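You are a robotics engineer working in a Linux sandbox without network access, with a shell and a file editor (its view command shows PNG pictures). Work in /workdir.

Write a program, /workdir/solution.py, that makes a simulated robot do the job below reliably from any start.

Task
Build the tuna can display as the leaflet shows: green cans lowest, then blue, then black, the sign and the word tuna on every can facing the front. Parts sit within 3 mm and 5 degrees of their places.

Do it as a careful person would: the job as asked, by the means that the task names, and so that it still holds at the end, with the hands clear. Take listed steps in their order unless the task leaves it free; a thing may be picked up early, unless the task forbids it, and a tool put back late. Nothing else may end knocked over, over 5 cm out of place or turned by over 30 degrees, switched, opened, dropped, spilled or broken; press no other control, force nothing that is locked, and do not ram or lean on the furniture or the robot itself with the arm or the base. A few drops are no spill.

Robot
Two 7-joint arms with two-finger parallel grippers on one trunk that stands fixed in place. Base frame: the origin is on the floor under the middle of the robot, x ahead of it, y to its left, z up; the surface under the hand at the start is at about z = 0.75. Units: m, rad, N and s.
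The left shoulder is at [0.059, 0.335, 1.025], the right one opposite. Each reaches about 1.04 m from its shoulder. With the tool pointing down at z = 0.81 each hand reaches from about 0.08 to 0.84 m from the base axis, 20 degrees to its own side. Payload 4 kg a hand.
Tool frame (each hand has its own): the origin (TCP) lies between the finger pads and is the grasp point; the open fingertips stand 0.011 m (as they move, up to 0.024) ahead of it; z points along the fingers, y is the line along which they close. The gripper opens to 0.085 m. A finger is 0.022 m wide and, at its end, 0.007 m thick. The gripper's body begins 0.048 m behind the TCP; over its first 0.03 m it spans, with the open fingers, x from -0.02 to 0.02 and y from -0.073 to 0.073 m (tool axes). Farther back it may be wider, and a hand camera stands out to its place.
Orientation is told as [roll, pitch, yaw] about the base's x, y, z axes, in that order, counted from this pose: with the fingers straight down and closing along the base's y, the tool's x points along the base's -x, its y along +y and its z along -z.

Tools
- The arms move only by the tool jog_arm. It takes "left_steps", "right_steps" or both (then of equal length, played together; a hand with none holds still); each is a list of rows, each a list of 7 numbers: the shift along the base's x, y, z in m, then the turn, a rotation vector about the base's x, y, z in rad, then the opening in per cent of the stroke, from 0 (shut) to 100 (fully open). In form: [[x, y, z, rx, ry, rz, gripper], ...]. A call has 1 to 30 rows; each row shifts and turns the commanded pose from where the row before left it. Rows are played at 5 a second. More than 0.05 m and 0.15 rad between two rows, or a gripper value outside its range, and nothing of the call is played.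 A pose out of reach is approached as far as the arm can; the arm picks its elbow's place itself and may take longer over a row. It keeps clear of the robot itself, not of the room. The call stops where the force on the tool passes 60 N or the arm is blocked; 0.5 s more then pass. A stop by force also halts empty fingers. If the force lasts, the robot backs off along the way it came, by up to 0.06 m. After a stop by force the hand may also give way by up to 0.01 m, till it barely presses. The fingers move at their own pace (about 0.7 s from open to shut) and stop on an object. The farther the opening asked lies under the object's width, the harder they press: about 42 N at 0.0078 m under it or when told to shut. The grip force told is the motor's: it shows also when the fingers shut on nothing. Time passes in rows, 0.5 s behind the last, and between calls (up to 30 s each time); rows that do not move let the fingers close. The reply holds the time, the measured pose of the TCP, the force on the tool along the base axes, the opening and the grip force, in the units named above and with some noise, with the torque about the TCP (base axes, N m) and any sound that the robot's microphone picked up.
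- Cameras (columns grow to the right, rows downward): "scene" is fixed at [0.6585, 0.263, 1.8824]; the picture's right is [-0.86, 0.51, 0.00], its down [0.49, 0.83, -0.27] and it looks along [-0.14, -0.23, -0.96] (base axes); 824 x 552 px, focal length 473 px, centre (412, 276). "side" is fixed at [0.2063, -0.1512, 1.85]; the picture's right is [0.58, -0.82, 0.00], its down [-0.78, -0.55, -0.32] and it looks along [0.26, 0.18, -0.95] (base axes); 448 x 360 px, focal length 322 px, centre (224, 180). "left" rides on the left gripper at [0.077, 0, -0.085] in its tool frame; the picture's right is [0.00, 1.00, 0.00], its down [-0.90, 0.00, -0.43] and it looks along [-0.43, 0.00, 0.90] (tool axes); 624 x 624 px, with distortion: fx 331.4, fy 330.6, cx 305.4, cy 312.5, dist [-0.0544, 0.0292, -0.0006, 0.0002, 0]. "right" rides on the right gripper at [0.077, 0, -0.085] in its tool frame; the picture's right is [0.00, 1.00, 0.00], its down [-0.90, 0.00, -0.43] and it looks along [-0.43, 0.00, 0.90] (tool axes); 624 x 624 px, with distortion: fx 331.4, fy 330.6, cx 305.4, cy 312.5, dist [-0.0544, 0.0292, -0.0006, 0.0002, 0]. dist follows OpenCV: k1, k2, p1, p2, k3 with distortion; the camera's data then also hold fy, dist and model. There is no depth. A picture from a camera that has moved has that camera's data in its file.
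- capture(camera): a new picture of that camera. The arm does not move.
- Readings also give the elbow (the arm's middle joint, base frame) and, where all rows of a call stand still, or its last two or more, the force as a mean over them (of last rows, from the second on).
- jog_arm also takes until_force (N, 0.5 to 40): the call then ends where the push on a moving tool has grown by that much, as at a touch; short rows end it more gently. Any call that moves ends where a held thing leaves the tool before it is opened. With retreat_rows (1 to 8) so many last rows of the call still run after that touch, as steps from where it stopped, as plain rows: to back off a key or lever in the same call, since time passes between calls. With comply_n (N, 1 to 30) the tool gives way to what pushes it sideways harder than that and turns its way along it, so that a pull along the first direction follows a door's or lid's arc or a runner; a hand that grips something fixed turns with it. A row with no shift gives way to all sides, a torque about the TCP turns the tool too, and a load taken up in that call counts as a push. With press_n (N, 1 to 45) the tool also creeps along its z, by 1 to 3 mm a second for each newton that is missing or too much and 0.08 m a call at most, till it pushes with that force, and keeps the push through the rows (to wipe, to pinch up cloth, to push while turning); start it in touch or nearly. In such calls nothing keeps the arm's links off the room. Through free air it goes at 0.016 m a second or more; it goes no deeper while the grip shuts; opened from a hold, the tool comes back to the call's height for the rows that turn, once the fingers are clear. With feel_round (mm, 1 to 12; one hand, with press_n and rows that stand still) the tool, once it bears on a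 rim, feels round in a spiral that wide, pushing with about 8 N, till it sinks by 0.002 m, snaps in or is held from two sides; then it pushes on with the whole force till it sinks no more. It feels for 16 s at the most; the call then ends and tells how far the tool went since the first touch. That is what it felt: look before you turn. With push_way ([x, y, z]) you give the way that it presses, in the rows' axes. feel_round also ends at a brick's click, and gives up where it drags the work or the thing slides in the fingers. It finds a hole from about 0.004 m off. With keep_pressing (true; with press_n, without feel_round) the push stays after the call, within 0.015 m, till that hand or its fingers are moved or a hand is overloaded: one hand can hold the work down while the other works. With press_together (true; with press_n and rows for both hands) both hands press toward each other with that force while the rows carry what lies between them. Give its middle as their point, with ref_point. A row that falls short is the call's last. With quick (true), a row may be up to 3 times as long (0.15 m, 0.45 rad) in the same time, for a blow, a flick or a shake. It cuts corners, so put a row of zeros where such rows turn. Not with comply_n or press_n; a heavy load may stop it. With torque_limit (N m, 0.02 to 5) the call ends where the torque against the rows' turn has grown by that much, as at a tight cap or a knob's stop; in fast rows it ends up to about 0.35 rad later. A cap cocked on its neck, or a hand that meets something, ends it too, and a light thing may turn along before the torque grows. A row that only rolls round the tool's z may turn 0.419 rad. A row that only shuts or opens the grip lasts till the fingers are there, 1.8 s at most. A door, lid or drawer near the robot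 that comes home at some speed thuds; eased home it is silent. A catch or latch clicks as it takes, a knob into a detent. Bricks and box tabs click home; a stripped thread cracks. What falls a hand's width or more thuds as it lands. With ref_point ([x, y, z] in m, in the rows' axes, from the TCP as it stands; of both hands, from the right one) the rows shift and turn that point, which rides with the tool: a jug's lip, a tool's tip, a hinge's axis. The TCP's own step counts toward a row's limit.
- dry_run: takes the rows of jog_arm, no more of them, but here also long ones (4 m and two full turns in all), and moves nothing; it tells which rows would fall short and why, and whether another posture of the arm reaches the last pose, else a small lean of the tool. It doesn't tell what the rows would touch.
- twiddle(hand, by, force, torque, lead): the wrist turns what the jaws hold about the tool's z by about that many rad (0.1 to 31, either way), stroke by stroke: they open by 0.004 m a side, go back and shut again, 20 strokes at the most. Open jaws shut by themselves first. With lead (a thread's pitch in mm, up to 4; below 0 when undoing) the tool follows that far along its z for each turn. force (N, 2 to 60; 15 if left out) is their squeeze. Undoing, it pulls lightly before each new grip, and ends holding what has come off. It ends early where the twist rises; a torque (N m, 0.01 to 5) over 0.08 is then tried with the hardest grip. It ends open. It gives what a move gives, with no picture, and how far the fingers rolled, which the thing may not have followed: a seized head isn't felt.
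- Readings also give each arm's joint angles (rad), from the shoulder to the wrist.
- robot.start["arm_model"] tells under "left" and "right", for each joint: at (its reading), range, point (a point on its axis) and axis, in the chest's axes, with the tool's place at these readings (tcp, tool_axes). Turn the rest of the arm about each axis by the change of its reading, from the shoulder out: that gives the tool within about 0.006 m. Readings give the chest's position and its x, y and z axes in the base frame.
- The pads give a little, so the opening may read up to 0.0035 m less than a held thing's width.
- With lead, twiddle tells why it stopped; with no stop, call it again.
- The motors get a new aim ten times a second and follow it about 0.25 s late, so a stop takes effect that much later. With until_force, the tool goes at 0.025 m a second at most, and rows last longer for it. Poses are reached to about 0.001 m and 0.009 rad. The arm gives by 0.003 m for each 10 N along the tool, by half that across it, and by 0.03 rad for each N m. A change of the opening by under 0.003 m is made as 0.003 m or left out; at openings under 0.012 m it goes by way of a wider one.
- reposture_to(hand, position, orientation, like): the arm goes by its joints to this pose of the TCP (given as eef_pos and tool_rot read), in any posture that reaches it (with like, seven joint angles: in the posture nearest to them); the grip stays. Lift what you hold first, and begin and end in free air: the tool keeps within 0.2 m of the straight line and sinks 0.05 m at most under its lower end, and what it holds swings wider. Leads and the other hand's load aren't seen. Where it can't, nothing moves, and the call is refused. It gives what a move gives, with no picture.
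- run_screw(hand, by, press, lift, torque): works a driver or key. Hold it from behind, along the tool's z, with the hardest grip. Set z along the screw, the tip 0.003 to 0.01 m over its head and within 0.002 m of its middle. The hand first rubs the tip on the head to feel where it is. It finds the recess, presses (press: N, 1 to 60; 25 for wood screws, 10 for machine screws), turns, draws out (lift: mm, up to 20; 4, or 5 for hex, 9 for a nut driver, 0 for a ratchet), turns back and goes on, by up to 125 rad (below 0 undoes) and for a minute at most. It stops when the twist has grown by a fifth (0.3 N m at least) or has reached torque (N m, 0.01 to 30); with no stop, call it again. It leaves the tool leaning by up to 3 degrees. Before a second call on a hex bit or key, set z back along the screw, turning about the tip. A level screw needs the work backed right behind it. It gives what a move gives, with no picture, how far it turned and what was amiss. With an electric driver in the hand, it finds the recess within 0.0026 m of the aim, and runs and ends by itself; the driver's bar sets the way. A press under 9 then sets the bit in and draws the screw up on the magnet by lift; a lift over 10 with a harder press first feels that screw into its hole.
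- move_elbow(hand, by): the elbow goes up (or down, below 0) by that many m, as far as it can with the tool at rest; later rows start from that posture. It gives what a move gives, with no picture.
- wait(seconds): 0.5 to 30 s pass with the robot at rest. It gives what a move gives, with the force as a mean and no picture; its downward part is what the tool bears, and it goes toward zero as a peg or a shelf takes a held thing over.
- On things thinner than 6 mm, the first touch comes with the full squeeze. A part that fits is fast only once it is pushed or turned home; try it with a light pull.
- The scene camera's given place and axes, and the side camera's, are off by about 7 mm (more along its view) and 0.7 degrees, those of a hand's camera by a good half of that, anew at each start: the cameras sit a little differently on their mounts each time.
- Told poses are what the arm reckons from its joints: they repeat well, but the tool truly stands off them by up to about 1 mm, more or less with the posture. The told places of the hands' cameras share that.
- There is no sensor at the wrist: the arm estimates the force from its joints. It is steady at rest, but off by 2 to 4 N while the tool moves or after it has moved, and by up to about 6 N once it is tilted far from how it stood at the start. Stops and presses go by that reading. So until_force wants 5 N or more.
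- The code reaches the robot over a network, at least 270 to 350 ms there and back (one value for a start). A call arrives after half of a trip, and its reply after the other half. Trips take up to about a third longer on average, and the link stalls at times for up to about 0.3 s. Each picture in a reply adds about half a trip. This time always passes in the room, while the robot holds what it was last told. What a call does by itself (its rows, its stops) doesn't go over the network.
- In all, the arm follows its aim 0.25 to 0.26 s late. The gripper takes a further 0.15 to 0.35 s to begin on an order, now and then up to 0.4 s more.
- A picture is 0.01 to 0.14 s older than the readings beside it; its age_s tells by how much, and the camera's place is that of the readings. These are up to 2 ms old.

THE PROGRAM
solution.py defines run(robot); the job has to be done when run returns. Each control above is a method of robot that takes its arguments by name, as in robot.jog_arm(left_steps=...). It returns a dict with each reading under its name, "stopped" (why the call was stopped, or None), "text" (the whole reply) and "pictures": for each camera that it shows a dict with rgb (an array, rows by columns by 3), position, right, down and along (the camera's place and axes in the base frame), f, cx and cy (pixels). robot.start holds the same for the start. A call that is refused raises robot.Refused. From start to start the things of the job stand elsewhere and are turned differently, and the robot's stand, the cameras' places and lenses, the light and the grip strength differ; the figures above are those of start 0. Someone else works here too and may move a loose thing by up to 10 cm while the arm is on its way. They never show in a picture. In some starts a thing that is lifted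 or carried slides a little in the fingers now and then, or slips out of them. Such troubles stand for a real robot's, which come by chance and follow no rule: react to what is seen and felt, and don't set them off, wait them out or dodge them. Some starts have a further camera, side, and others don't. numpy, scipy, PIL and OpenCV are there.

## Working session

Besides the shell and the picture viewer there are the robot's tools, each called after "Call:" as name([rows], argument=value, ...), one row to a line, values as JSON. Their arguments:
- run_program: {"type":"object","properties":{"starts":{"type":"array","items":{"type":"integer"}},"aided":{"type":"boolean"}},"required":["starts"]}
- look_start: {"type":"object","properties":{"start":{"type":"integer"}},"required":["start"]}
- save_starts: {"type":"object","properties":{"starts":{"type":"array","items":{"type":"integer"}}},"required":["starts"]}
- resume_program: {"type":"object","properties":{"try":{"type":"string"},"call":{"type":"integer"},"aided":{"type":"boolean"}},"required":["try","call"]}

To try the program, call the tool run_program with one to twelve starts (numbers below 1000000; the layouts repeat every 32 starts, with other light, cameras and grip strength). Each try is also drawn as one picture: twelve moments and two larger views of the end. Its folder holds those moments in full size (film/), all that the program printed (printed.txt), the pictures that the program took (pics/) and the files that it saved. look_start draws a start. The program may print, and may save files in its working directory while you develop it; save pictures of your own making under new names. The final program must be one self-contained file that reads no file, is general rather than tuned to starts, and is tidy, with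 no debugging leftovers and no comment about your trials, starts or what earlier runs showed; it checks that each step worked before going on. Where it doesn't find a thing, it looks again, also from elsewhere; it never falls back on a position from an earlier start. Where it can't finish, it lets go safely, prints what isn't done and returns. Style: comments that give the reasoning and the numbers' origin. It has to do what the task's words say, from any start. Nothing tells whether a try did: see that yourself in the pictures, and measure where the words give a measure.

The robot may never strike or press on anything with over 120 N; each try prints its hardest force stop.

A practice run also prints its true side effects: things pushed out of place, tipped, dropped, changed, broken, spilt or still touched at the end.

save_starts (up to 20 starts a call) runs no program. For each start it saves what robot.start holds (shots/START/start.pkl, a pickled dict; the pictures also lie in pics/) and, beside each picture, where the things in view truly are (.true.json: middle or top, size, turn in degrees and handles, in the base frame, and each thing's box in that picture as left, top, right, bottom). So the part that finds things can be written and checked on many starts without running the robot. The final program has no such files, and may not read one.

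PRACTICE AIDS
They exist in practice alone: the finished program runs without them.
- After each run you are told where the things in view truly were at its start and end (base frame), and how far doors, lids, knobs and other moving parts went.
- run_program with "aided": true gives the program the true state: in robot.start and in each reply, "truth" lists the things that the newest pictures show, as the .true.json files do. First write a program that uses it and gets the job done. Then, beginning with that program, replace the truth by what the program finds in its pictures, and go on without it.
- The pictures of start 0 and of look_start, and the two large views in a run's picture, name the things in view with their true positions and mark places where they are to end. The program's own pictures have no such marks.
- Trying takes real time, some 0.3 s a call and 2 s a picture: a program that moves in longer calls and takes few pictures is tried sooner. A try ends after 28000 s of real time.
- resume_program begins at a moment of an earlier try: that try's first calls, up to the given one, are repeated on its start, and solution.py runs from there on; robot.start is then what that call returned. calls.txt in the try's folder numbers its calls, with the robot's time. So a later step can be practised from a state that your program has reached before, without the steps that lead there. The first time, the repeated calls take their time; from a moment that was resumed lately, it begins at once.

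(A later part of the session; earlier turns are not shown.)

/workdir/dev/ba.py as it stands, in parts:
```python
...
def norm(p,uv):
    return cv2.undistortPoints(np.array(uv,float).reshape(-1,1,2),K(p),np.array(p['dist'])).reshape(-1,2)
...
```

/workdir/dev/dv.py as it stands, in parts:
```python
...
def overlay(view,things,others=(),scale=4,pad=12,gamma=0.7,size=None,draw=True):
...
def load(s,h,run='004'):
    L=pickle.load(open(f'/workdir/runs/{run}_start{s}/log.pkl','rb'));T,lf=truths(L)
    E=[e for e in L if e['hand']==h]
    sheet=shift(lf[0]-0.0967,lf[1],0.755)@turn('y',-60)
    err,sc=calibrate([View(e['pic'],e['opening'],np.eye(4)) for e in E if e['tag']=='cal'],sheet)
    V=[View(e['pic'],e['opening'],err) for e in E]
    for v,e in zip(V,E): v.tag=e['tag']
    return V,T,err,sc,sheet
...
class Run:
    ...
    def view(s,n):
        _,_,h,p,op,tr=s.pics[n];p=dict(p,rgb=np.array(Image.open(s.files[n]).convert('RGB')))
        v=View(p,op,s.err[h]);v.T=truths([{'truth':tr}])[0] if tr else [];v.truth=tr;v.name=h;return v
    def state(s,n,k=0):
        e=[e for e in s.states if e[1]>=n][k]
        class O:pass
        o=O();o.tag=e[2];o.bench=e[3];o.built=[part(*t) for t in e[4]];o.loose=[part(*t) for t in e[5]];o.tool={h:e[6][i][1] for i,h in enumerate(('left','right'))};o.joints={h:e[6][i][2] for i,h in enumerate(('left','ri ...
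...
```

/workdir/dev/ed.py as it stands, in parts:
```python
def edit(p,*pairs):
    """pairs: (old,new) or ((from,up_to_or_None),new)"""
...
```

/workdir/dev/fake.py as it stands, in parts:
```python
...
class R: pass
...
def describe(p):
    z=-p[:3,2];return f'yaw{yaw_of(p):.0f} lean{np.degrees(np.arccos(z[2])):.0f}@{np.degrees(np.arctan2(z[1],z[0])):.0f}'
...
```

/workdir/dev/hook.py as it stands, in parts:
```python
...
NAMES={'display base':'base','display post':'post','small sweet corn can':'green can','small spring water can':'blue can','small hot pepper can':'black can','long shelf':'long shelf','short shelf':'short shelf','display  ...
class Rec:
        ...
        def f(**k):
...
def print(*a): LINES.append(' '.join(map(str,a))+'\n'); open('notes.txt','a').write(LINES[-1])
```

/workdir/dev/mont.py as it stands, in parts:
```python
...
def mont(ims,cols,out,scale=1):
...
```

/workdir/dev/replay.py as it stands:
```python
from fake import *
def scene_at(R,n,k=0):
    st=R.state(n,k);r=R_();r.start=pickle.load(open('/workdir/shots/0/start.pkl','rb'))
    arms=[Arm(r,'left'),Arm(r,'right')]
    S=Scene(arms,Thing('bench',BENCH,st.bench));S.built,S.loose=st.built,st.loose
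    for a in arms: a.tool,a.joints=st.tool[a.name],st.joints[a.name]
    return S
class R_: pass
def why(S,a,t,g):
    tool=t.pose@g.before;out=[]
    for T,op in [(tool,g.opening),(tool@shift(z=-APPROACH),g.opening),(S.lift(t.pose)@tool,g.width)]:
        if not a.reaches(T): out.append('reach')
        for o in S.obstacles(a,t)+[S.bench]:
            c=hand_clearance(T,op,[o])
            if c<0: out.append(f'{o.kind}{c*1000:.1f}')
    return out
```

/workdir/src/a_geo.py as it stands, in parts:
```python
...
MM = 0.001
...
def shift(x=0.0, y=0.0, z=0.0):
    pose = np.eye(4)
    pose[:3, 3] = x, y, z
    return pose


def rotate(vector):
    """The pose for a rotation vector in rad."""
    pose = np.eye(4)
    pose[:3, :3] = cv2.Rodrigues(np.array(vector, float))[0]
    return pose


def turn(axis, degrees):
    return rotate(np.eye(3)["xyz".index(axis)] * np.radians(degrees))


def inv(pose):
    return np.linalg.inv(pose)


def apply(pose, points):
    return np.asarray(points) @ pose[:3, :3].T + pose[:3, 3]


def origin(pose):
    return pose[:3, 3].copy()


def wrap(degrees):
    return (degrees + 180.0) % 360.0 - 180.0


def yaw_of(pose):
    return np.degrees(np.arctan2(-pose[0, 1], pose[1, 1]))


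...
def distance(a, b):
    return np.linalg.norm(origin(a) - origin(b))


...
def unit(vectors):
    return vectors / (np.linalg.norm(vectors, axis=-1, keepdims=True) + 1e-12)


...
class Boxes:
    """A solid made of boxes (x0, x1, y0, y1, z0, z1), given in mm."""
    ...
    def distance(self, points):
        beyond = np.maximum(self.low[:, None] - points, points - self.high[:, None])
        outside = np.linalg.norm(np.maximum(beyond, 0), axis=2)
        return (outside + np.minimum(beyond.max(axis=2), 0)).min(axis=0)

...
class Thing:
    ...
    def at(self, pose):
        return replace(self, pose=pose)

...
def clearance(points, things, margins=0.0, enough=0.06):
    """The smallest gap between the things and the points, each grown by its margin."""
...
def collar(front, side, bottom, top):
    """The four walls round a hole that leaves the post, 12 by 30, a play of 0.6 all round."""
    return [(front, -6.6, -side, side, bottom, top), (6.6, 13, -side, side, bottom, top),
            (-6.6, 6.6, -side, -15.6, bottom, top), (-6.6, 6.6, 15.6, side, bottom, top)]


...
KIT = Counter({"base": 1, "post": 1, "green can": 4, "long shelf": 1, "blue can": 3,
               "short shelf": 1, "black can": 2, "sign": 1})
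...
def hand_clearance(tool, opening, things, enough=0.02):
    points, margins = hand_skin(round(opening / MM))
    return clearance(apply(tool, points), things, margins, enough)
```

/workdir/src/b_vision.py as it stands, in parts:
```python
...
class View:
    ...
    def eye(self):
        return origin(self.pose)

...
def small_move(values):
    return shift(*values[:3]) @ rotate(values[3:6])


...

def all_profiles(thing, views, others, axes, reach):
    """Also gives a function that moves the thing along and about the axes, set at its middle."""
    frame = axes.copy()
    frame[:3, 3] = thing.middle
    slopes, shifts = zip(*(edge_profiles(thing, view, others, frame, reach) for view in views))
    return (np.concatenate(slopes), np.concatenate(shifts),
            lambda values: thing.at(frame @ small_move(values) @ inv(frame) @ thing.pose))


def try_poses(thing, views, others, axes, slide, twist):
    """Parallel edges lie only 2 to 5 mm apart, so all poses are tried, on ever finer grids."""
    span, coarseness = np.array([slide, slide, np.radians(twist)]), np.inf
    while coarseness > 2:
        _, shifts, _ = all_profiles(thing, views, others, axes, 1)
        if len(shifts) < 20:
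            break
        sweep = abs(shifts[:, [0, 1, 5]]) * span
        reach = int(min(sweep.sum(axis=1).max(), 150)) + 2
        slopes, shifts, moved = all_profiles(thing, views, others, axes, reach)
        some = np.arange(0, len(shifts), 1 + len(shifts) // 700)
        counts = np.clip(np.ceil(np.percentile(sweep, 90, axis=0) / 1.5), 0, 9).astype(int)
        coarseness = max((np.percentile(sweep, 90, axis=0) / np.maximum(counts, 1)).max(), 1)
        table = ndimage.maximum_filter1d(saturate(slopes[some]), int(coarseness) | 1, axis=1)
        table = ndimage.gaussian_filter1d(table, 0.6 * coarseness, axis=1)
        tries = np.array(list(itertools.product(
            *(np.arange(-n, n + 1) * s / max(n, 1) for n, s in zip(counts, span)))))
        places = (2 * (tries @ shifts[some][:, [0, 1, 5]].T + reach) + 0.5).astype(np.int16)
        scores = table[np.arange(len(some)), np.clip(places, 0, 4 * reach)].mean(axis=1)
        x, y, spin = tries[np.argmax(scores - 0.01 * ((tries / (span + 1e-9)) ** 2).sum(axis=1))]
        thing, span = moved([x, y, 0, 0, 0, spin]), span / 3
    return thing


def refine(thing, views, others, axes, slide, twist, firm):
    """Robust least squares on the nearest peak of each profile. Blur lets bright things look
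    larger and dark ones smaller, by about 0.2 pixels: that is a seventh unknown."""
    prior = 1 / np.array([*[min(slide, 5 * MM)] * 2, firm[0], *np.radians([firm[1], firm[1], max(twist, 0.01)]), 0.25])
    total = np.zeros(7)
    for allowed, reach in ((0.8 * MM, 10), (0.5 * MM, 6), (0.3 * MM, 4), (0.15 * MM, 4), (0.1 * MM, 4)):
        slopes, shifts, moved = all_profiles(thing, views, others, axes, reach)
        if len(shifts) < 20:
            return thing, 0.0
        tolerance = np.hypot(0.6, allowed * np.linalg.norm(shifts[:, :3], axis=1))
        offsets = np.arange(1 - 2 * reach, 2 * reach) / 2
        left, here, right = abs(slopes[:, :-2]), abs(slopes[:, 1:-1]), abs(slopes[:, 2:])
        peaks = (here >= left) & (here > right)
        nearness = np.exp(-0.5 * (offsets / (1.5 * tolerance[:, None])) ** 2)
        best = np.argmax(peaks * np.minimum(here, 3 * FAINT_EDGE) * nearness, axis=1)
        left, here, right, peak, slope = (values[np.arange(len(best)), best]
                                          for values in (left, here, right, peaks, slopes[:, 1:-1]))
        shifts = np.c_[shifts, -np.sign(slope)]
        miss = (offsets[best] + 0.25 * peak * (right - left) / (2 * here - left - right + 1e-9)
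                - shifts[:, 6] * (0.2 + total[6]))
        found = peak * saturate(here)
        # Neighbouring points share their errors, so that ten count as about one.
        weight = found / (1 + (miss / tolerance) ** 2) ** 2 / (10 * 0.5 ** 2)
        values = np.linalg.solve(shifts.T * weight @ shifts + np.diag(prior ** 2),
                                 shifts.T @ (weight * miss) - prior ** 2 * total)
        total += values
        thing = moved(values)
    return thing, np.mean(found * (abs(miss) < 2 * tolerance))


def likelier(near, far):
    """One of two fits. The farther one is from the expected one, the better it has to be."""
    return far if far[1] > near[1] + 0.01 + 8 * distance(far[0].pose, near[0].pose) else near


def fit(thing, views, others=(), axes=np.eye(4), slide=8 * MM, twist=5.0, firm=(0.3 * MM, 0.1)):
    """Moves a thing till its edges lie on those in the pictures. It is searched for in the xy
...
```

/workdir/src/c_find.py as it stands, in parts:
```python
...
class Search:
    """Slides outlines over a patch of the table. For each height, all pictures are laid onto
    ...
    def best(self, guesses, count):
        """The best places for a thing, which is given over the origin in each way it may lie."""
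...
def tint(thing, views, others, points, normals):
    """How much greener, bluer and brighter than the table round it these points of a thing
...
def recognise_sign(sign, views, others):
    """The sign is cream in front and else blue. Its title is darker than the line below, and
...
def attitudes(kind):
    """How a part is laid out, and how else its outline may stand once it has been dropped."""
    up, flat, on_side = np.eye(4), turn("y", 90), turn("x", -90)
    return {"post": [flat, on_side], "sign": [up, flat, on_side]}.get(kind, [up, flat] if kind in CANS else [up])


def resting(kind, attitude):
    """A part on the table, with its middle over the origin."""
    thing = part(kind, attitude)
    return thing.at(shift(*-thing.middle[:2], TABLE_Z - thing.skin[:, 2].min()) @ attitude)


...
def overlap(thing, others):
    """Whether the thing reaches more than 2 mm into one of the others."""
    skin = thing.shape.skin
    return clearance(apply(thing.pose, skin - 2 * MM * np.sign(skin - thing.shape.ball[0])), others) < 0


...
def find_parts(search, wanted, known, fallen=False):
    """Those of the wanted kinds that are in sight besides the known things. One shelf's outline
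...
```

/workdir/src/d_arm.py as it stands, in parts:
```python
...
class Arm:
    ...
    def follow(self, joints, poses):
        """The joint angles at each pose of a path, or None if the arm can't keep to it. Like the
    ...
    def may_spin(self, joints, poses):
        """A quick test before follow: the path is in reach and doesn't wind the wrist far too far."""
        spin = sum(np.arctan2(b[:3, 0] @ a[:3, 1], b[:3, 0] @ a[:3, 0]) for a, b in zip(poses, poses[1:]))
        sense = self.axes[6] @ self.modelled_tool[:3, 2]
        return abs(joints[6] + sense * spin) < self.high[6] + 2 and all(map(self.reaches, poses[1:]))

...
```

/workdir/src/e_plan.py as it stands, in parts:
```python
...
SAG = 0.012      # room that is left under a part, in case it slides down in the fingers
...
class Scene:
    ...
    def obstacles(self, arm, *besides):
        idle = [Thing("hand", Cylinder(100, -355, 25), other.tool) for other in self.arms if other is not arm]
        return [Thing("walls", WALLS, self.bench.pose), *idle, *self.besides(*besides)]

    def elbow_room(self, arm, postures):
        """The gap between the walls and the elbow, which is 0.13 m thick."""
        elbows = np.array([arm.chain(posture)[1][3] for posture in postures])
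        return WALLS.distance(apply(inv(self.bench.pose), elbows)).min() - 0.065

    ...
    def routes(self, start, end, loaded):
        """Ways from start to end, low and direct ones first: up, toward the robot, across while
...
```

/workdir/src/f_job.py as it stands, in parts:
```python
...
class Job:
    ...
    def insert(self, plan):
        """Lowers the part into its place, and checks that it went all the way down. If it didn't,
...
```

```bash
cd /workdir/dev && cat > t.py <<'E'
from replay import *
D=pickle.load(open('held2.pkl','rb'));rng=np.random.default_rng(0)
def cur(g,v,oth):
    return likelier(fit(g,[v],oth,g.pose,1.5*MM,1,(MM,0.7)),fit(g,[v],oth,v.tool@turn('x',90),0.015,8,(0.5*MM,0.4)))
def multi(g,v,oth):
    pads=v.tool@turn('x',90)
    far=max((fit(g,[v],oth,pads,s,t,(0.5*MM,0.4)) for s,t in((.005,3),(.009,6),(.015,9))),key=lambda p:p[1])
    return likelier(fit(g,[v],oth,g.pose,1.5*MM,1,(MM,0.7)),far)
def again(g,v,oth):
    pads=v.tool@turn('x',90)
    far=fit(g,[v],oth,pads,0.015,8,(0.5*MM,0.4))
    far=fit(far[0],[v],oth,pads,0.005,3,(MM,0.4))
    return likelier(fit(g,[v],oth,g.pose,1.5*MM,1,(MM,0.7)),far)
res={}
for name,n,v,ref,oth,q,tag,err in D:
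    if np.linalg.norm(err)>5: continue
    v.rgb=v.rgb.astype(np.float32);fr=v.tool@turn('x',90)
    for k in range(2):
        g=ref.at(fr@small_move(rng.uniform(-1,1,6)*[.007,.007,.0004,.005,.005,.07])@inv(fr)@ref.pose)
        for f in(cur,multi,again):
            t0=time.time();a,qa=f(g,v,oth)
            res.setdefault((ref.kind,f.__name__),[]).append((distance(a.pose,ref.pose)*1000,qa,q,time.time()-t0))
for k,r in res.items():
    r=np.array(r);bad=r[:,0]>1.2;print(k,len(r),'bad',bad.sum(),'med',np.median(r[:,0]).round(2),'t',r[:,3].mean().round(2),r[bad,:3][:5].round(2).tolist())
E
OMP_NUM_THREADS=1 python3 t.py
```

```text
('post', 'cur') 58 bad 24 med 0.32 t 0.17 [[1.71, 0.93, 0.96], [1.26, 0.97, 0.97], [11.93, 0.88, 0.97], [7.9, 0.88, 0.97], [3.17, 0.93, 0.94]]
('post', 'multi') 58 bad 21 med 0.29 t 0.27 [[1.26, 0.97, 0.97], [11.74, 0.88, 0.97], [7.9, 0.88, 0.97], [3.22, 0.93, 0.94], [2.68, 0.94, 0.94]]
('post', 'again') 58 bad 23 med 0.18 t 0.27 [[1.26, 0.97, 0.97], [12.82, 0.88, 0.97], [7.9, 0.88, 0.97], [3.16, 0.93, 0.94], [2.68, 0.94, 0.94]]
('long shelf', 'cur') 72 bad 0 med 0.06 t 0.54 []
('long shelf', 'multi') 72 bad 0 med 0.07 t 0.89 []
('long shelf', 'again') 72 bad 0 med 0.03 t 0.92 []
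('short shelf', 'cur') 58 bad 0 med 0.11 t 0.46 []
('short shelf', 'multi') 58 bad 0 med 0.09 t 0.78 []
('short shelf', 'again') 58 bad 0 med 0.07 t 0.82 []
('sign', 'cur') 60 bad 5 med 0.07 t 0.19 [[2.2, 0.74, 0.9], [1.67, 0.81, 0.83], [5.73, 0.59, 0.71], [7.18, 0.56, 0.71], [12.65, 0.71, 0.79]]
('sign', 'multi') 60 bad 2 med 0.07 t 0.33 [[1.82, 0.75, 0.9], [1.3, 0.6, 0.71]]
('sign', 'again') 60 bad 3 med 0.05 t 0.33 [[5.73, 0.59, 0.71], [4.32, 0.7, 0.71], [12.65, 0.71, 0.79]]
```

```bash
cd /workdir/dev && cat > mksurv.py <<'E'
from replay import *
D=[]
for d in sorted(glob.glob('/workdir/runs/01[2-9]*')):
    if not os.path.exists(d+'/log.pkl'): continue
    try: R=Run(d.split('/')[-1])
    except Exception: continue
    last=0;seen=[]
    for i,e in enumerate(R.states):
        if e[2]=='survey':
            ns=[n for n in R.pics if last<n<=e[1]][-4:]
            if ns and R.pics[ns[0]][5] is not None and len(ns)==4 and R.pics[ns[0]][4]>0.08:
                tr={(t['name'],tuple(t['centre'])):t for n in ns for t in R.pics[n][5]}
                key=sorted(k for k in tr if k[1][2]<0.78)
                if key not in seen:
                    seen.append(key);D.append((d.split('/')[-1],ns,e[1],R.pics[ns[0]][2],list(tr.values())))
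        last=e[1]
pickle.dump(D,open('surv.pkl','wb'));print(len(D))
E
python3 mksurv.py; cat > tsurv.py <<'E'
from replay import *
from multiprocessing import Pool
import c_find
D=pickle.load(open('surv.pkl','rb'))
def one(d):
    name,ns,last,h,tr=d;R=Run(name);V=[R.view(n) for n in ns];st=R.state(last);side=1 if h=='left' else -1
    x,y,_=origin(st.bench);t0=time.process_time()
    lf=[t for t in tr if t['name']=='leaflet']
    if lf: st.leaflet.pose=shift(lf[0]['centre'][0]-0.0967,lf[0]['centre'][1],0.755)@turn('y',-60)
    search=Search(V,(x-.44,x+.02),sorted([y-.1*side,y+.62*side]),2*MM,[st.leaflet]);known=[st.leaflet]+st.built
    want=list((KIT-Counter(t.kind for t in st.built)).elements())
    F=find_parts(search,want,known,True)
    T=[t for t in tr if t['name'] in NAMES and side*(t['centre'][1]-y)>-.05 and not any(b.kind==NAMES[t['name']] and np.linalg.norm(b.middle-t['centre'])<.012 for b in st.built)]
    out=[];Q=[]
    for f in F:
        c=[t for t in T if NAMES[t['name']]==f.kind and np.linalg.norm(f.middle-t['centre'])<.03]
        if not c: out.append(f'FALSE {f.kind} {f.middle}');continue
        t=c[0];T.remove(t);e=(f.middle-t['centre'])*1000;dy=wrap(yaw_of(f.pose)-t['yaw']-90)
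        if f.kind=='post':dy=wrap(2*dy)/2
        if np.linalg.norm(e)>2.8 or (abs(dy)>6 and (t['tilt']==0 or f.kind=='post')): out.append(f'OFF {f.kind} {e.round(1)} {dy:.0f} tilt{t["tilt"]}')
        Q.append((f.kind[-5:],fit(f,V,known,slide=MM,twist=1)[1]))
    out+=[f"MISS {t['name']} {t['centre']} tilt{t['tilt']}" for t in T]
    if out: print(name,last,*out,flush=True)
    return Q,time.process_time()-t0
if __name__=='__main__':
    if len(sys.argv)>1: D=[d for d in D if f'{d[0]}:{d[2]}' in sys.argv[1:] or d[0] in sys.argv[1:]]
    with Pool(2) as p: r=p.map(one,D,1)
    Q=sum((x[0] for x in r),[])
    for k in sorted({q[0] for q in Q}): print(k,np.percentile([q[1] for q in Q if q[0]==k],[0,5,50,100]))
    print('time',np.mean([x[1] for x in r]))
E
time OMP_NUM_THREADS=1 python3 tsurv.py
```

```text
103
012_start2 69 OFF sign [-2.7  0.7 -0.3] 0 tilt0
013_start10 74 OFF long shelf [ 2.  -2.5  0.7] -1 tilt0
013_start10 189 OFF long shelf [ 2.1 -2.   0.7] -1 tilt0
013_start10 853 MISS display post [0.223, -0.134, 0.083] tilt169 MISS long shelf [0.521, -0.105, 0.791] tilt54 MISS small spring water can [0.47, -0.105, 0.776] tilt90 MISS small spring water can [0.47, -0.165, 0.776] tilt90 MISS small spring water can [0.464, -0.049, 0.776] tilt91 MISS short shelf [0.242, -0.148, 0.005] tilt180 MISS small hot pepper can [-1.116, -0.668, 0.027] tilt90 MISS small hot pepper can [0.161, -0.093, 0.072] tilt90
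013_start10 276 OFF long shelf [ 2.1 -1.9  0.6] -1 tilt0
013_start10 963 MISS display post [0.223, -0.134, 0.083] tilt169 MISS long shelf [0.521, -0.105, 0.791] tilt54 MISS small spring water can [0.47, -0.105, 0.776] tilt90 MISS small spring water can [0.47, -0.165, 0.776] tilt90 MISS small spring water can [0.464, -0.049, 0.776] tilt91 MISS short shelf [0.242, -0.148, 0.005] tilt180 MISS small hot pepper can [-1.116, -0.668, 0.027] tilt90 MISS small hot pepper can [0.161, -0.093, 0.072] tilt90
013_start10 1018 MISS display post [0.223, -0.134, 0.083] tilt169 MISS long shelf [0.521, -0.105, 0.791] tilt54 MISS small spring water can [0.47, -0.105, 0.776] tilt90 MISS small spring water can [0.47, -0.165, 0.776] tilt90 MISS small spring water can [0.464, -0.049, 0.776] tilt91 MISS short shelf [0.242, -0.148, 0.005] tilt180 MISS small hot pepper can [-1.116, -0.668, 0.027] tilt90 MISS small hot pepper can [0.161, -0.093, 0.072] tilt90
013_start10 1128 MISS display post [0.223, -0.134, 0.083] tilt169 MISS long shelf [0.521, -0.105, 0.791] tilt54 MISS small spring water can [0.47, -0.105, 0.776] tilt90 MISS small spring water can [0.47, -0.165, 0.776] tilt90 MISS small spring water can [0.464, -0.049, 0.776] tilt91 MISS short shelf [0.242, -0.148, 0.005] tilt180 MISS small hot pepper can [-1.116, -0.668, 0.027] tilt90 MISS small hot pepper can [0.161, -0.093, 0.072] tilt90
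013_start10 1238 MISS display post [0.223, -0.134, 0.083] tilt169 MISS long shelf [0.521, -0.105, 0.791] tilt54 MISS small spring water can [0.47, -0.105, 0.776] tilt90 MISS small spring water can [0.47, -0.165, 0.776] tilt90 MISS small spring water can [0.464, -0.049, 0.776] tilt91 MISS short shelf [0.242, -0.148, 0.005] tilt180 MISS small hot pepper can [-1.116, -0.668, 0.027] tilt90 MISS small hot pepper can [0.161, -0.093, 0.072] tilt90
013_start11 74 FALSE short shelf [0.67 0.48 0.76] MISS long shelf [0.696, 0.462, 0.755] tilt0
013_start11 92 OFF sign [ 15.9   0.2 -12.9] 0 tilt0
Still running in the background as job /tmp/bash_jobs.1000/4b04f8d1656f (pid 6170).
```

```bash
tail -n +13 /tmp/bash_jobs.1000/4b04f8d1656f/stdout | cut -c1-220; cat /tmp/bash_jobs.1000/4b04f8d1656f/stderr | tail -4
```

```text
013_start12 92 OFF sign [ 2.4 -1.9 -0. ] -1 tilt0
013_start12 122 OFF sign [ 4.2 -2.1 -0. ] -1 tilt0
013_start12 644 OFF sign [ 3.8 -2.  -0. ] -2 tilt0
013_start37 92 OFF sign [ 15.   -5.  -12.9] 180 tilt0
013_start39 1205 FALSE sign [0.68 0.26 0.78]
014_start11 74 FALSE short shelf [0.67 0.48 0.76] MISS long shelf [0.696, 0.462, 0.755] tilt0
014_start11 318 OFF sign [ 16.8   0.1 -12.9] 0 tilt0
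014_start11 526 FALSE short shelf [0.67 0.48 0.76] MISS long shelf [0.7, 0.465, 0.755] tilt0
014_start11 806 OFF sign [ 16.6   0.2 -12.9] 0 tilt0
014_start37 92 OFF sign [ 15.3  -5.7 -12.9] 179 tilt0
014_start37 148 OFF sign [ 14.5  -3.4 -12.9] 179 tilt0
014_start37 761 OFF sign [ 14.9  -7.2 -12.9] 180 tilt0 OFF black can [ 2.3 -5.  -7. ] -7 tilt17
014_start37 1018 OFF sign [ 14.4  -3.3 -12.9] 179 tilt0
014_start37 1056 OFF sign [-2.3 -1.6 -0.2] -0 tilt0
```

```bash
tail -n +27 /tmp/bash_jobs.1000/4b04f8d1656f/stdout | cut -c1-220; cd /workdir; sed -n '102,128p;196,206p' runs/014_start11/notes.txt | cut -c1-200
```

```text
456/456 t800 review 0.72 green can err[-0.4 0.6 -1.4] 0.3d [0.5 1.2 -0.9][0.3 0.1 1.0] 3
458/456 t807 PLAN long shelf left post -0.00 35.00
468/468 t823 pick 0.73 long shelf err[-0.6 -0.4 -0.9] 0.1d
469/468 t827 gripped 46.00 [-0.1 -1.3 1.3]
471/471 t828 centred 0.74 long shelf err[-0.9 -1.5 -1.6] 0.1d [-1.8 -0.4 -0.1][0.3 0.1 0.1]
   STOP 472 stopped in row 4 (left hand): the held thing left the tool; the commanded pose is now the measured one stopped in row 4  [1.4, 0.1, 0.9] 0.641
The long shelf didn't come up (stopped in row 4 (left hand): the held thing left the tool; the commanded pose is now the measured one).
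494/494 t856 survey long shelf err[-1.6 -0.1 0.2] 0.4d
496/494 t866 PLAN long shelf left post -0.00 35.00
504 stop stopped in row 9  [2.6, 0.2, 5.1] 0.578
505 stop stopped in row 2  [0.7, 0.2, 6.4] 0.578
The fingers met something beside the long shelf.
526/526 t907 survey long shelf err[-1.0 1.3 0.4] 1.2d
528/526 t916 PLAN long shelf left post -0.00 35.00
536 stop stopped in row 9  [0.3, -1.1, 4.1] 0.585
537 stop stopped in row 2  [0.2, -0.6, 5.3] 0.586
The fingers met something beside the long shelf.
558/558 t958 survey long shelf err[1.2 1.3 0.7] -0.6d
560/558 t968 PLAN long shelf left post -0.00 35.00
568 stop stopped in row 9  [2.2, 1.8, 4.5] 0.59
569 stop stopped in row 2  [1.2, -0.3, 5.5] 0.599
The fingers met something beside the long shelf.
590/590 t1009 survey long shelf err[0.4 1.2 0.2] -1.7d
592/590 t1020 PLAN long shelf left post -0.00 35.00
602/602 t1037 pick 0.73 long shelf err[-1.1 -1.7 -0.8] 0.4d
603/602 t1041 gripped 46.00 [0.7 -0.1 1.7]
605/605 t1042 centred 0.73 long shelf err[-0.7 -1.2 -1.6] 0.3d [-1.1 0.0 0.1][0.2 -0.1 0.1]
762/762 t1324 review 0.72 blue can err[-0.4 -0.5 -1.1] 1.1d [-0.8 -0.3 -0.2][0.6 -0.5 2.0] 3
764/762 t1331 PLAN short shelf right post -0.00 28.00
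775/775 t1354 pick 0.67 short shelf err[0.3 -0.4 -0.1] 0.2d
776/775 t1358 gripped 46.00 [-0.7 1.0 0.1]
778/778 t1359 centred 0.63 short shelf err[-0.1 -0.3 -0.8] -0.5d [-0.2 0.0 0.2][0.1 -0.1 0.2]
779/778 t1361 no route right False [567.6 -1.5 978.1][8.1 152.0 -2.2]
There is no free way for the short shelf.
787/778 t1380 no route right True [360.0 -330.0 1080.0][31.3 177.3 0.0]
806/806 t1421 survey short shelf err[-0.4 0.3 0.3] -0.5d black can err[-0.9 -0.2 -0.0] -0.0d black can err[-0.4 0.0 0.0] 0.0d sign err[16.6 0.2 -12.9] 0.0d
808/806 t1440 PLAN short shelf right post 90.00 12.00
819/819 t1462 pick 0.75 short shelf err[-0.2 -0.1 0.6] -0.5d
```

```bash
cd /workdir/dev && cat > t1.py <<'E'
from replay import *
R=Run('014_start11');S=scene_at(R,779,0)
a=S.arms[1];t=[x for x in S.loose if x.kind=='short shelf'][0]
st=R.state(778);held=inv(st.found[0].pose)@st.tool['right'];load=t.at(inv(held))
end=shift(.5676,-.0015,.9781)@rotate(np.radians([8.1,152,-2.2]))
print(a.joints,origin(a.tool),describe(a.tool),S.elbow_room(a,[a.joints]))
obs=[S.bench,*S.obstacles(a,t)]
def gap(pose):
    skin=apply(pose,load.skin);return min((min(hand_clearance(pose,.046,[o],.01),clearance(np.r_[skin,skin-[0,0,SAG]],[o],enough=.01)),o.kind) for o in obs)
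print(gap(a.tool),gap(end))
for paths in S.routes(a.tool,end,load):
    for path in sorted(paths,key=len)[:1]:
        Q=a.follow(a.joints,path)
        print(len(path),a.may_spin(a.joints,[a.tool,*path]),min(map(gap,path)),Q is not None and (round(S.elbow_room(a,Q),3)))
E
OMP_NUM_THREADS=1 python3 t1.py | sed 's/np.float64//g' | cut -c1-120 | head -22
```

```text
[ 0.49  0.93  0.8   1.5  -1.15  0.65 -2.31] [ 0.75 -0.29  0.84] yaw3 lean28@-176 0.3502056099805482
(0.01, 'base') (0.01, 'base')
20 True (0.01, 'base') False
23 True (0.01, 'base') False
23 True ((0.0004443546082618305), 'leaflet') False
21 True (0.01, 'base') False
23 True (0.01, 'base') False
21 True (0.01, 'base') False
25 True (0.01, 'base') False
25 True (0.01, 'base') False
22 True (0.01, 'base') False
23 True (0.01, 'base') False
26 True (0.01, 'base') False
26 True (0.01, 'base') False
24 True (0.01, 'base') False
26 True (0.01, 'base') False
24 True (0.01, 'base') False
28 True (0.01, 'base') False
28 True (0.01, 'base') False
25 True (0.01, 'base') False
25 True (0.01, 'base') False
28 True (0.01, 'base') False
```

```bash
kill -- -$(cat /tmp/bash_jobs.1000/4b04f8d1656f/pid) 2>/dev/null; tail -n +27 /tmp/bash_jobs.1000/4b04f8d1656f/stdout | cut -c1-220; cd /workdir && git init -q 2>/dev/null; git add src dev/*.py 2>/dev/null; git commit -qm "before ctx" 2>/dev/null; cp -r src /tmp/src_014; cat dev/ed.py; python3 - <<'E'
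import sys; sys.path.insert(0,'dev')
from ed import edit
edit('src/b_vision.py',
('''def all_profiles(''','''def votes(shifts):
    """How much each edge point counts. A long thing has few points on its ends, but only they
    tell where it is along its length: so the points count by what they add to the others."""
    slides = unit(shifts[:, :2]) * (np.linalg.norm(unit(shifts[:, :3])[:, :2], axis=1, keepdims=True))
    news = (slides @ inv(slides.T @ slides / len(slides) + 0.05 * np.eye(2)) * slides).sum(axis=1) + 0.5
    return news / news.sum()


def all_profiles('''),
("np.clip(places, 0, 4 * reach)].mean(axis=1)","np.clip(places, 0, 4 * reach)] @ votes(shifts[some])"),
("return thing, np.mean(found * (abs(miss) < 2 * tolerance))","return thing, votes(shifts) @ (found * (abs(miss) < 2 * tolerance))"))
edit('src/b_vision.py',("slides = unit(shifts[:, :2]) * (np.linalg.norm(unit(shifts[:, :3])[:, :2], axis=1, keepdims=True))","slides = unit(shifts[:, :3])[:, :2]"))
E
cd dev; OMP_NUM_THREADS=1 python3 t.py
```

```text
e can [0.63 0.67 0.76 0.86]
k can [0.57 0.65 0.74 0.84]
n can [0.61 0.65 0.75 0.84]
post [0.91 0.92 0.95 0.97]
shelf [0.62 0.69 0.76 0.83]
sign [0.57 0.57 0.78 0.93]
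time 23.441844714242723
def edit(p,*pairs):
    """pairs: (old,new) or ((from,up_to_or_None),new)"""
    p='/workdir/'+p;s=open(p).read()
    for a,b in pairs:
        if isinstance(a,tuple):
            i=s.index(a[0]);j=s.index(a[1],i) if a[1] else len(s);s=s[:i]+b+s[j:]
        else:
            assert s.count(a)==1,(a,s.count(a));s=s.replace(a,b)
    open(p,'w').write(s)
('post', 'cur') 58 bad 23 med 0.26 t 0.17 [[1.34, 0.97, 0.96], [1.26, 0.98, 0.97], [11.93, 0.92, 0.97], [7.9, 0.88, 0.97], [3.17, 0.93, 0.94]]
('post', 'multi') 58 bad 22 med 0.35 t 0.28 [[1.26, 0.98, 0.97], [11.74, 0.92, 0.97], [11.45, 0.94, 0.97], [3.22, 0.93, 0.94], [2.68, 0.94, 0.94]]
('post', 'again') 58 bad 22 med 0.17 t 0.28 [[1.26, 0.98, 0.97], [12.82, 0.93, 0.97], [11.58, 0.94, 0.97], [3.16, 0.93, 0.94], [2.68, 0.94, 0.94]]
('long shelf', 'cur') 72 bad 0 med 0.07 t 0.53 []
('long shelf', 'multi') 72 bad 1 med 0.07 t 0.9 [[1.94, 0.72, 0.78]]
('long shelf', 'again') 72 bad 0 med 0.04 t 0.93 []
('short shelf', 'cur') 58 bad 3 med 0.11 t 0.47 [[6.54, 0.61, 0.7], [1.62, 0.59, 0.65], [3.98, 0.75, 0.73]]
('short shelf', 'multi') 58 bad 0 med 0.1 t 0.79 []
('short shelf', 'again') 58 bad 2 med 0.08 t 0.82 [[6.54, 0.61, 0.7], [3.88, 0.74, 0.73]]
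('sign', 'cur') 60 bad 2 med 0.07 t 0.2 [[3.06, 0.75, 0.83], [12.73, 0.76, 0.79]]
('sign', 'multi') 60 bad 0 med 0.06 t 0.33 []
('sign', 'again') 60 bad 4 med 0.04 t 0.34 [[3.1, 0.73, 0.83], [3.77, 0.88, 0.71], [3.77, 0.88, 0.71], [12.66, 0.76, 0.79]]
```

```bash
cd /workdir/dev && cat > t1.py <<'E'
from replay import *
D=[d for d in pickle.load(open('held2.pkl','rb')) if d[3].kind=='post'];ims=[]
for name,n,v,ref,oth,q,tag,err in D[1::4][:8]:
    v.rgb=v.rgb.astype(np.float32);ims.append(overlay(v,[ref],pad=600,size=390))
mont(ims,4,'m.png',1)
E
OMP_NUM_THREADS=1 python3 t1.py
```

```text
(no output)
```

View /workdir/dev/m.png

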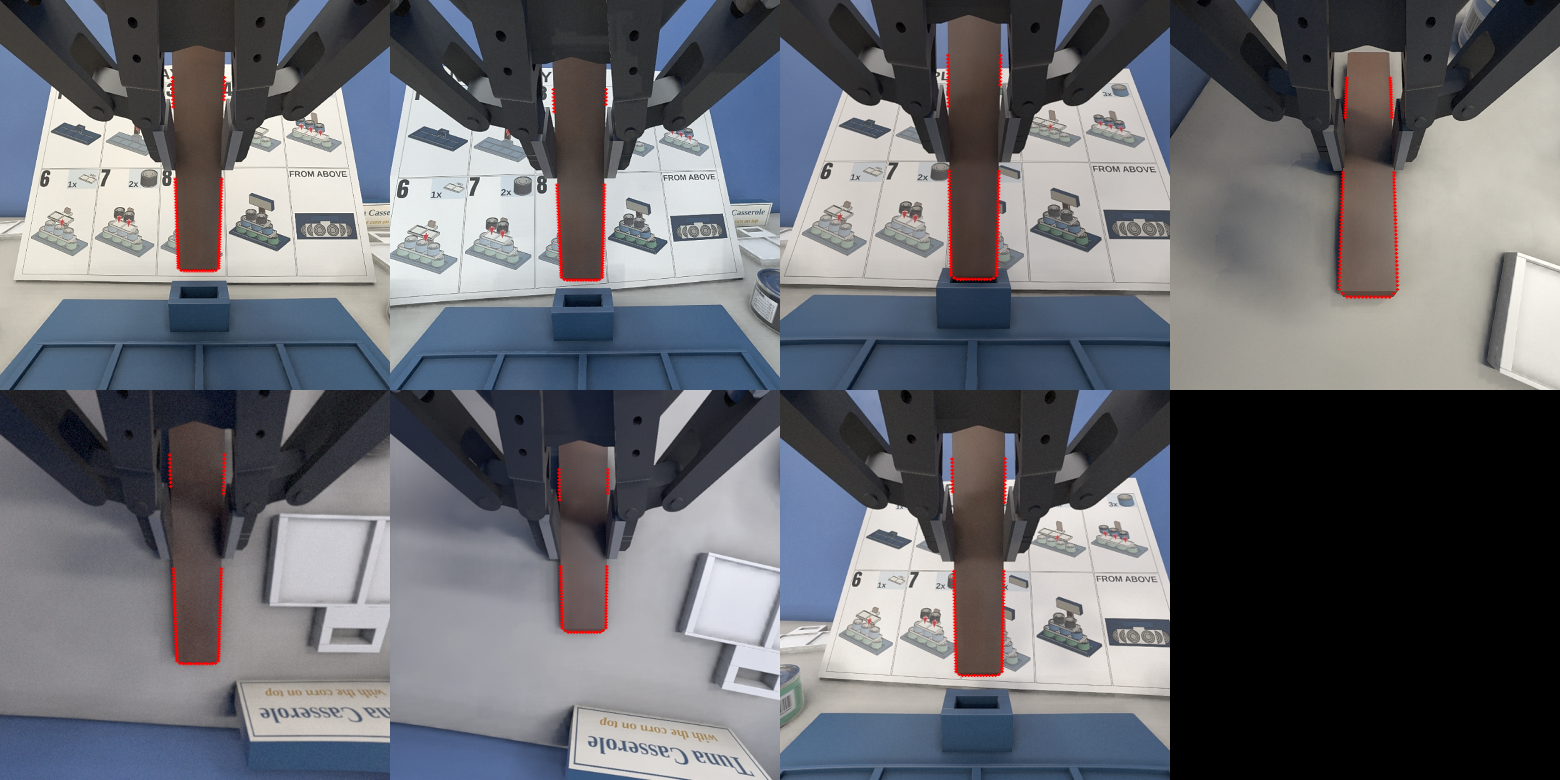

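```bash
cd /workdir/dev && cat > t.py <<'E'
from replay import *
import b_vision
D=pickle.load(open('held2.pkl','rb'));rng=np.random.default_rng(0)
def multi(g,v,oth):
    pads=v.tool@turn('x',90)
    far=max((fit(g,[v],oth,pads,s,t,(0.5*MM,0.4)) for s,t in((.005,3),(.009,6),(.015,9))),key=lambda p:p[1])
    return likelier(fit(g,[v],oth,g.pose,1.5*MM,1,(MM,0.7)),far)
def chain(g,v,oth):
    pads=v.tool@turn('x',90)
    return functools.reduce(likelier,(fit(g,[v],oth,pads,s,t,(0.5*MM,0.4)) for s,t in((.005,3),(.009,6),(.015,9))),fit(g,[v],oth,g.pose,1.5*MM,1,(MM,0.7)))
def strong(g,v,oth):
    b_vision.FAINT_EDGE=0.1 if g.kind=='post' else 0.045
    r=chain(g,v,oth);b_vision.FAINT_EDGE=0.03;return r
res={}
for name,n,v,ref,oth,q,tag,err in D:
    if np.linalg.norm(err)>5 or tag!='held': continue
    v.rgb=v.rgb.astype(np.float32);fr=v.tool@turn('x',90)
    for k in range(2):
        g=ref.at(fr@small_move(rng.uniform(-1,1,6)*[.007,.007,.0004,.005,.005,.05])@inv(fr)@ref.pose)
        foot=[0,0,-.082*(ref.kind=='post')]
        for f in(multi,chain,strong):
            a,qa=f(g,v,oth);e=(apply(a.pose,foot)-apply(ref.pose,foot))*1000
            res.setdefault((ref.kind,f.__name__),[]).append((np.hypot(*e[:2]),e[2],qa,q))
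for k,r in res.items():
    r=np.array(r);bad=(r[:,0]>1)|(abs(r[:,1])>2);print(k,len(r),'bad',bad.sum(),'med',np.median(r[:,0]).round(2),'qmin',r[~bad,2].min().round(2),r[bad][:4].round(2).tolist())
E
OMP_NUM_THREADS=1 python3 t.py
```

```text
('post', 'multi') 42 bad 19 med 0.34 qmin 0.87 [[1.44, -1.2, 0.98, 0.97], [1.39, -11.9, 0.92, 0.97], [0.13, -11.51, 0.94, 0.97], [0.24, -2.87, 0.93, 0.94]]
('post', 'chain') 42 bad 19 med 0.34 qmin 0.87 [[1.44, -1.2, 0.98, 0.97], [1.51, -11.8, 0.92, 0.97], [0.13, -11.51, 0.94, 0.97], [0.24, -2.87, 0.93, 0.94]]
('post', 'strong') 42 bad 17 med 0.29 qmin 0.62 [[0.26, 2.0, 0.61, 0.91], [1.43, -1.29, 0.86, 0.97], [0.47, -7.02, 0.81, 0.97], [0.14, -11.5, 0.82, 0.97]]
('long shelf', 'multi') 54 bad 0 med 0.07 qmin 0.61 []
('long shelf', 'chain') 54 bad 0 med 0.08 qmin 0.61 []
('long shelf', 'strong') 54 bad 0 med 0.09 qmin 0.52 []
('short shelf', 'multi') 44 bad 0 med 0.05 qmin 0.6 []
('short shelf', 'chain') 44 bad 0 med 0.06 qmin 0.6 []
('short shelf', 'strong') 44 bad 0 med 0.06 qmin 0.51 []
('sign', 'multi') 46 bad 1 med 0.05 qmin 0.74 [[2.67, 1.68, 0.73, 0.83]]
('sign', 'chain') 46 bad 1 med 0.05 qmin 0.74 [[2.67, 1.68, 0.73, 0.83]]
('sign', 'strong') 46 bad 1 med 0.05 qmin 0.65 [[2.66, 1.67, 0.66, 0.83]]
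```

```bash
cd /workdir/dev && python3 - <<'E'
import pickle
D=pickle.load(open('surv.pkl','rb'));D=[d for d in D if not(d[0]=='013_start10' and d[2]>800)];pickle.dump(D,open('surv.pkl','wb'))
E
time OMP_NUM_THREADS=1 python3 tsurv.py 012_start2:69 013_start10:74 013_start10:189 013_start11:74 013_start11:92 013_start12:92 013_start12:122 013_start37:92 013_start39:1205 014_start11:526 014_start11:806 014_start37:761 014_start37:1056 014_start9:799 014_start9:835 014_start37:1241
```

```text
013_start10 74 OFF long shelf [ 2.  -2.5  0.7] -1 tilt0
012_start2 69 OFF sign [-2.7  0.7 -0.3] 0 tilt0
013_start10 189 OFF long shelf [ 2.1 -2.   0.7] -1 tilt0
013_start11 74 FALSE short shelf [0.67 0.48 0.76] MISS long shelf [0.696, 0.462, 0.755] tilt0
013_start12 92 OFF sign [ 2.4 -1.9 -0. ] -1 tilt0
013_start12 122 OFF sign [ 4.2 -2.1 -0. ] -1 tilt0
013_start37 92 OFF sign [ 14.5  -3.8 -12.9] 179 tilt0
013_start39 1205 FALSE sign [0.68 0.26 0.78]
014_start11 526 FALSE short shelf [0.67 0.48 0.76] MISS long shelf [0.7, 0.465, 0.755] tilt0
014_start11 806 OFF sign [ 16.6   0.2 -12.9] 0 tilt0
014_start37 761 OFF sign [ 14.9  -7.2 -12.9] 180 tilt0 OFF black can [ 2.3 -5.  -7. ] -7 tilt17
014_start37 1056 OFF sign [ 15.1  -7.  -12.9] 180 tilt0
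e can [0.63 0.66 0.74 0.84]
k can [0.57 0.62 0.7  0.79]
n can [0.64 0.65 0.74 0.78]
post [0.91 0.91 0.92 0.97]
shelf [0.69 0.7  0.77 0.81]
sign [0.58 0.59 0.63 0.89]
time 20.332817304749998
real	2m47.870s
user	5m27.085s
sys	0m0.659s
```

```bash
cd /workdir && cp /tmp/src_014/b_vision.py src/ && cd dev && cat > mkcand.py <<'E'
from replay import *
from multiprocessing import Pool
D=pickle.load(open('surv.pkl','rb'))
def one(d):
    name,ns,last,h,tr=d;R=Run(name);V=[R.view(n) for n in ns];st=R.state(last);side=1 if h=='left' else -1
    x,y,_=origin(st.bench)
    lf=[t for t in tr if t['name']=='leaflet']
    if lf: st.leaflet.pose=shift(lf[0]['centre'][0]-0.0967,lf[0]['centre'][1],0.755)@turn('y',-60)
    search=Search(V,(x-.44,x+.02),sorted([y-.1*side,y+.62*side]),2*MM,[st.leaflet]);known=[st.leaflet]+st.built;out=[]
    for kind in('long shelf','short shelf','sign'):
        for ia,att in enumerate(attitudes(kind)):
            G=[g for g in search.best([resting(kind,turn('z',yaw)@att) for yaw in range(0,180 if kind=='sign' else 360,4)],12+len(known)) if not overlap(g,known)][:8]
            for g in G:
                f,q=fit(g,V,known,slide=4*MM,twist=3)
                if q>0.4: out.append((f,q,ia))
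    return d,known,out
if __name__=='__main__':
    with Pool(2) as p: pickle.dump(p.map(one,D,1),open('cand.pkl','wb'))
E
time OMP_NUM_THREADS=1 python3 mkcand.py
```

```text
Still running in the background as job /tmp/bash_jobs.1000/3ebbd68c872b (pid 6645).
```

```bash
cd /workdir/dev && cat /tmp/bash_jobs.1000/3ebbd68c872b/rc; cat > t.py <<'E'
from replay import *
C=pickle.load(open('cand.pkl','rb'))
TAB=Boxes(*collar(-22.95,23,0,11))
rows=[];srows=[]
for (name,ns,last,h,tr),known,out in C:
    R=Run(name);V=[R.view(n) for n in ns]
    for f,q,ia in out:
        if q<0.45: continue
        T=[t for t in tr if NAMES.get(t['name'])==f.kind and np.linalg.norm(f.middle-t['centre'])<.007]
        if f.kind=='sign':
            def patch(x, y, z, normal):
                points = np.array(list(itertools.product(*(np.arange(a, b + 1) * MM for a, b in (x, y, z)))))
                return tint(f, V, known, points, np.array(normal))[1]
            fb=sorted([patch((x, x), (-55, 55), (8, 42), [x / 12, 0, 0]) for x in (-12, 12)],key=abs)
            rims=[patch((-8, 8), (-55, 55), (z, z), [0, 0, z / 25 - 1]) for z in (0, 50)]+[patch((-8,8),(y,y),(5,45),[0,y/65,0]) for y in(-65,65)]
            if recognise_sign(f,V,known): srows.append((bool(T),name[2:],last,ia,round(float(q),2),np.array(fb),np.array([r for r in rims if r])))
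        else:
            ok=bool(T) and abs(wrap(yaw_of(f.pose)-T[0]['yaw']-90))<8
            rows.append((ok,f.kind,q,fit(Thing('tab',TAB,f.pose),V,known,slide=3*MM,twist=0)[1]))
for k in('long shelf','short shelf'):
    for ok in(True,False):
        r=np.array([x[2:] for x in rows if x[:2]==(ok,k)]);print(k,ok,len(r),*np.percentile(np.c_[r,r.mean(1)],[0,5,95,100],axis=0).T)
pickle.dump(srows,open('srows.pkl','wb'))
for ok in(True,False):
    r=[x for x in srows if x[0]==ok];print(ok,len(r),np.percentile([min(x[6],default=9) for x in r],[0,5,25,50,75,95,100]))
for x in sorted([x for x in srows if not x[0]],key=lambda x:-min(x[6],default=9))[:14]: print(*x)
for x in sorted([x for x in srows if x[0]],key=lambda x:min(x[6],default=9))[:5]: print(*x)
print(sorted(x[4] for x in srows if x[0])[:12])
E
sleep 60; OMP_NUM_THREADS=1 python3 t.py
```

```text
cat: /tmp/bash_jobs.1000/3ebbd68c872b/rc: No such file or directory
Traceback (most recent call last):
  File "/workdir/dev/t.py", line 2, in <module>
    C=pickle.load(open('cand.pkl','rb'))
                  ~~~~^^^^^^^^^^^^^^^^^
FileNotFoundError: [Errno 2] No such file or directory: 'cand.pkl'
```

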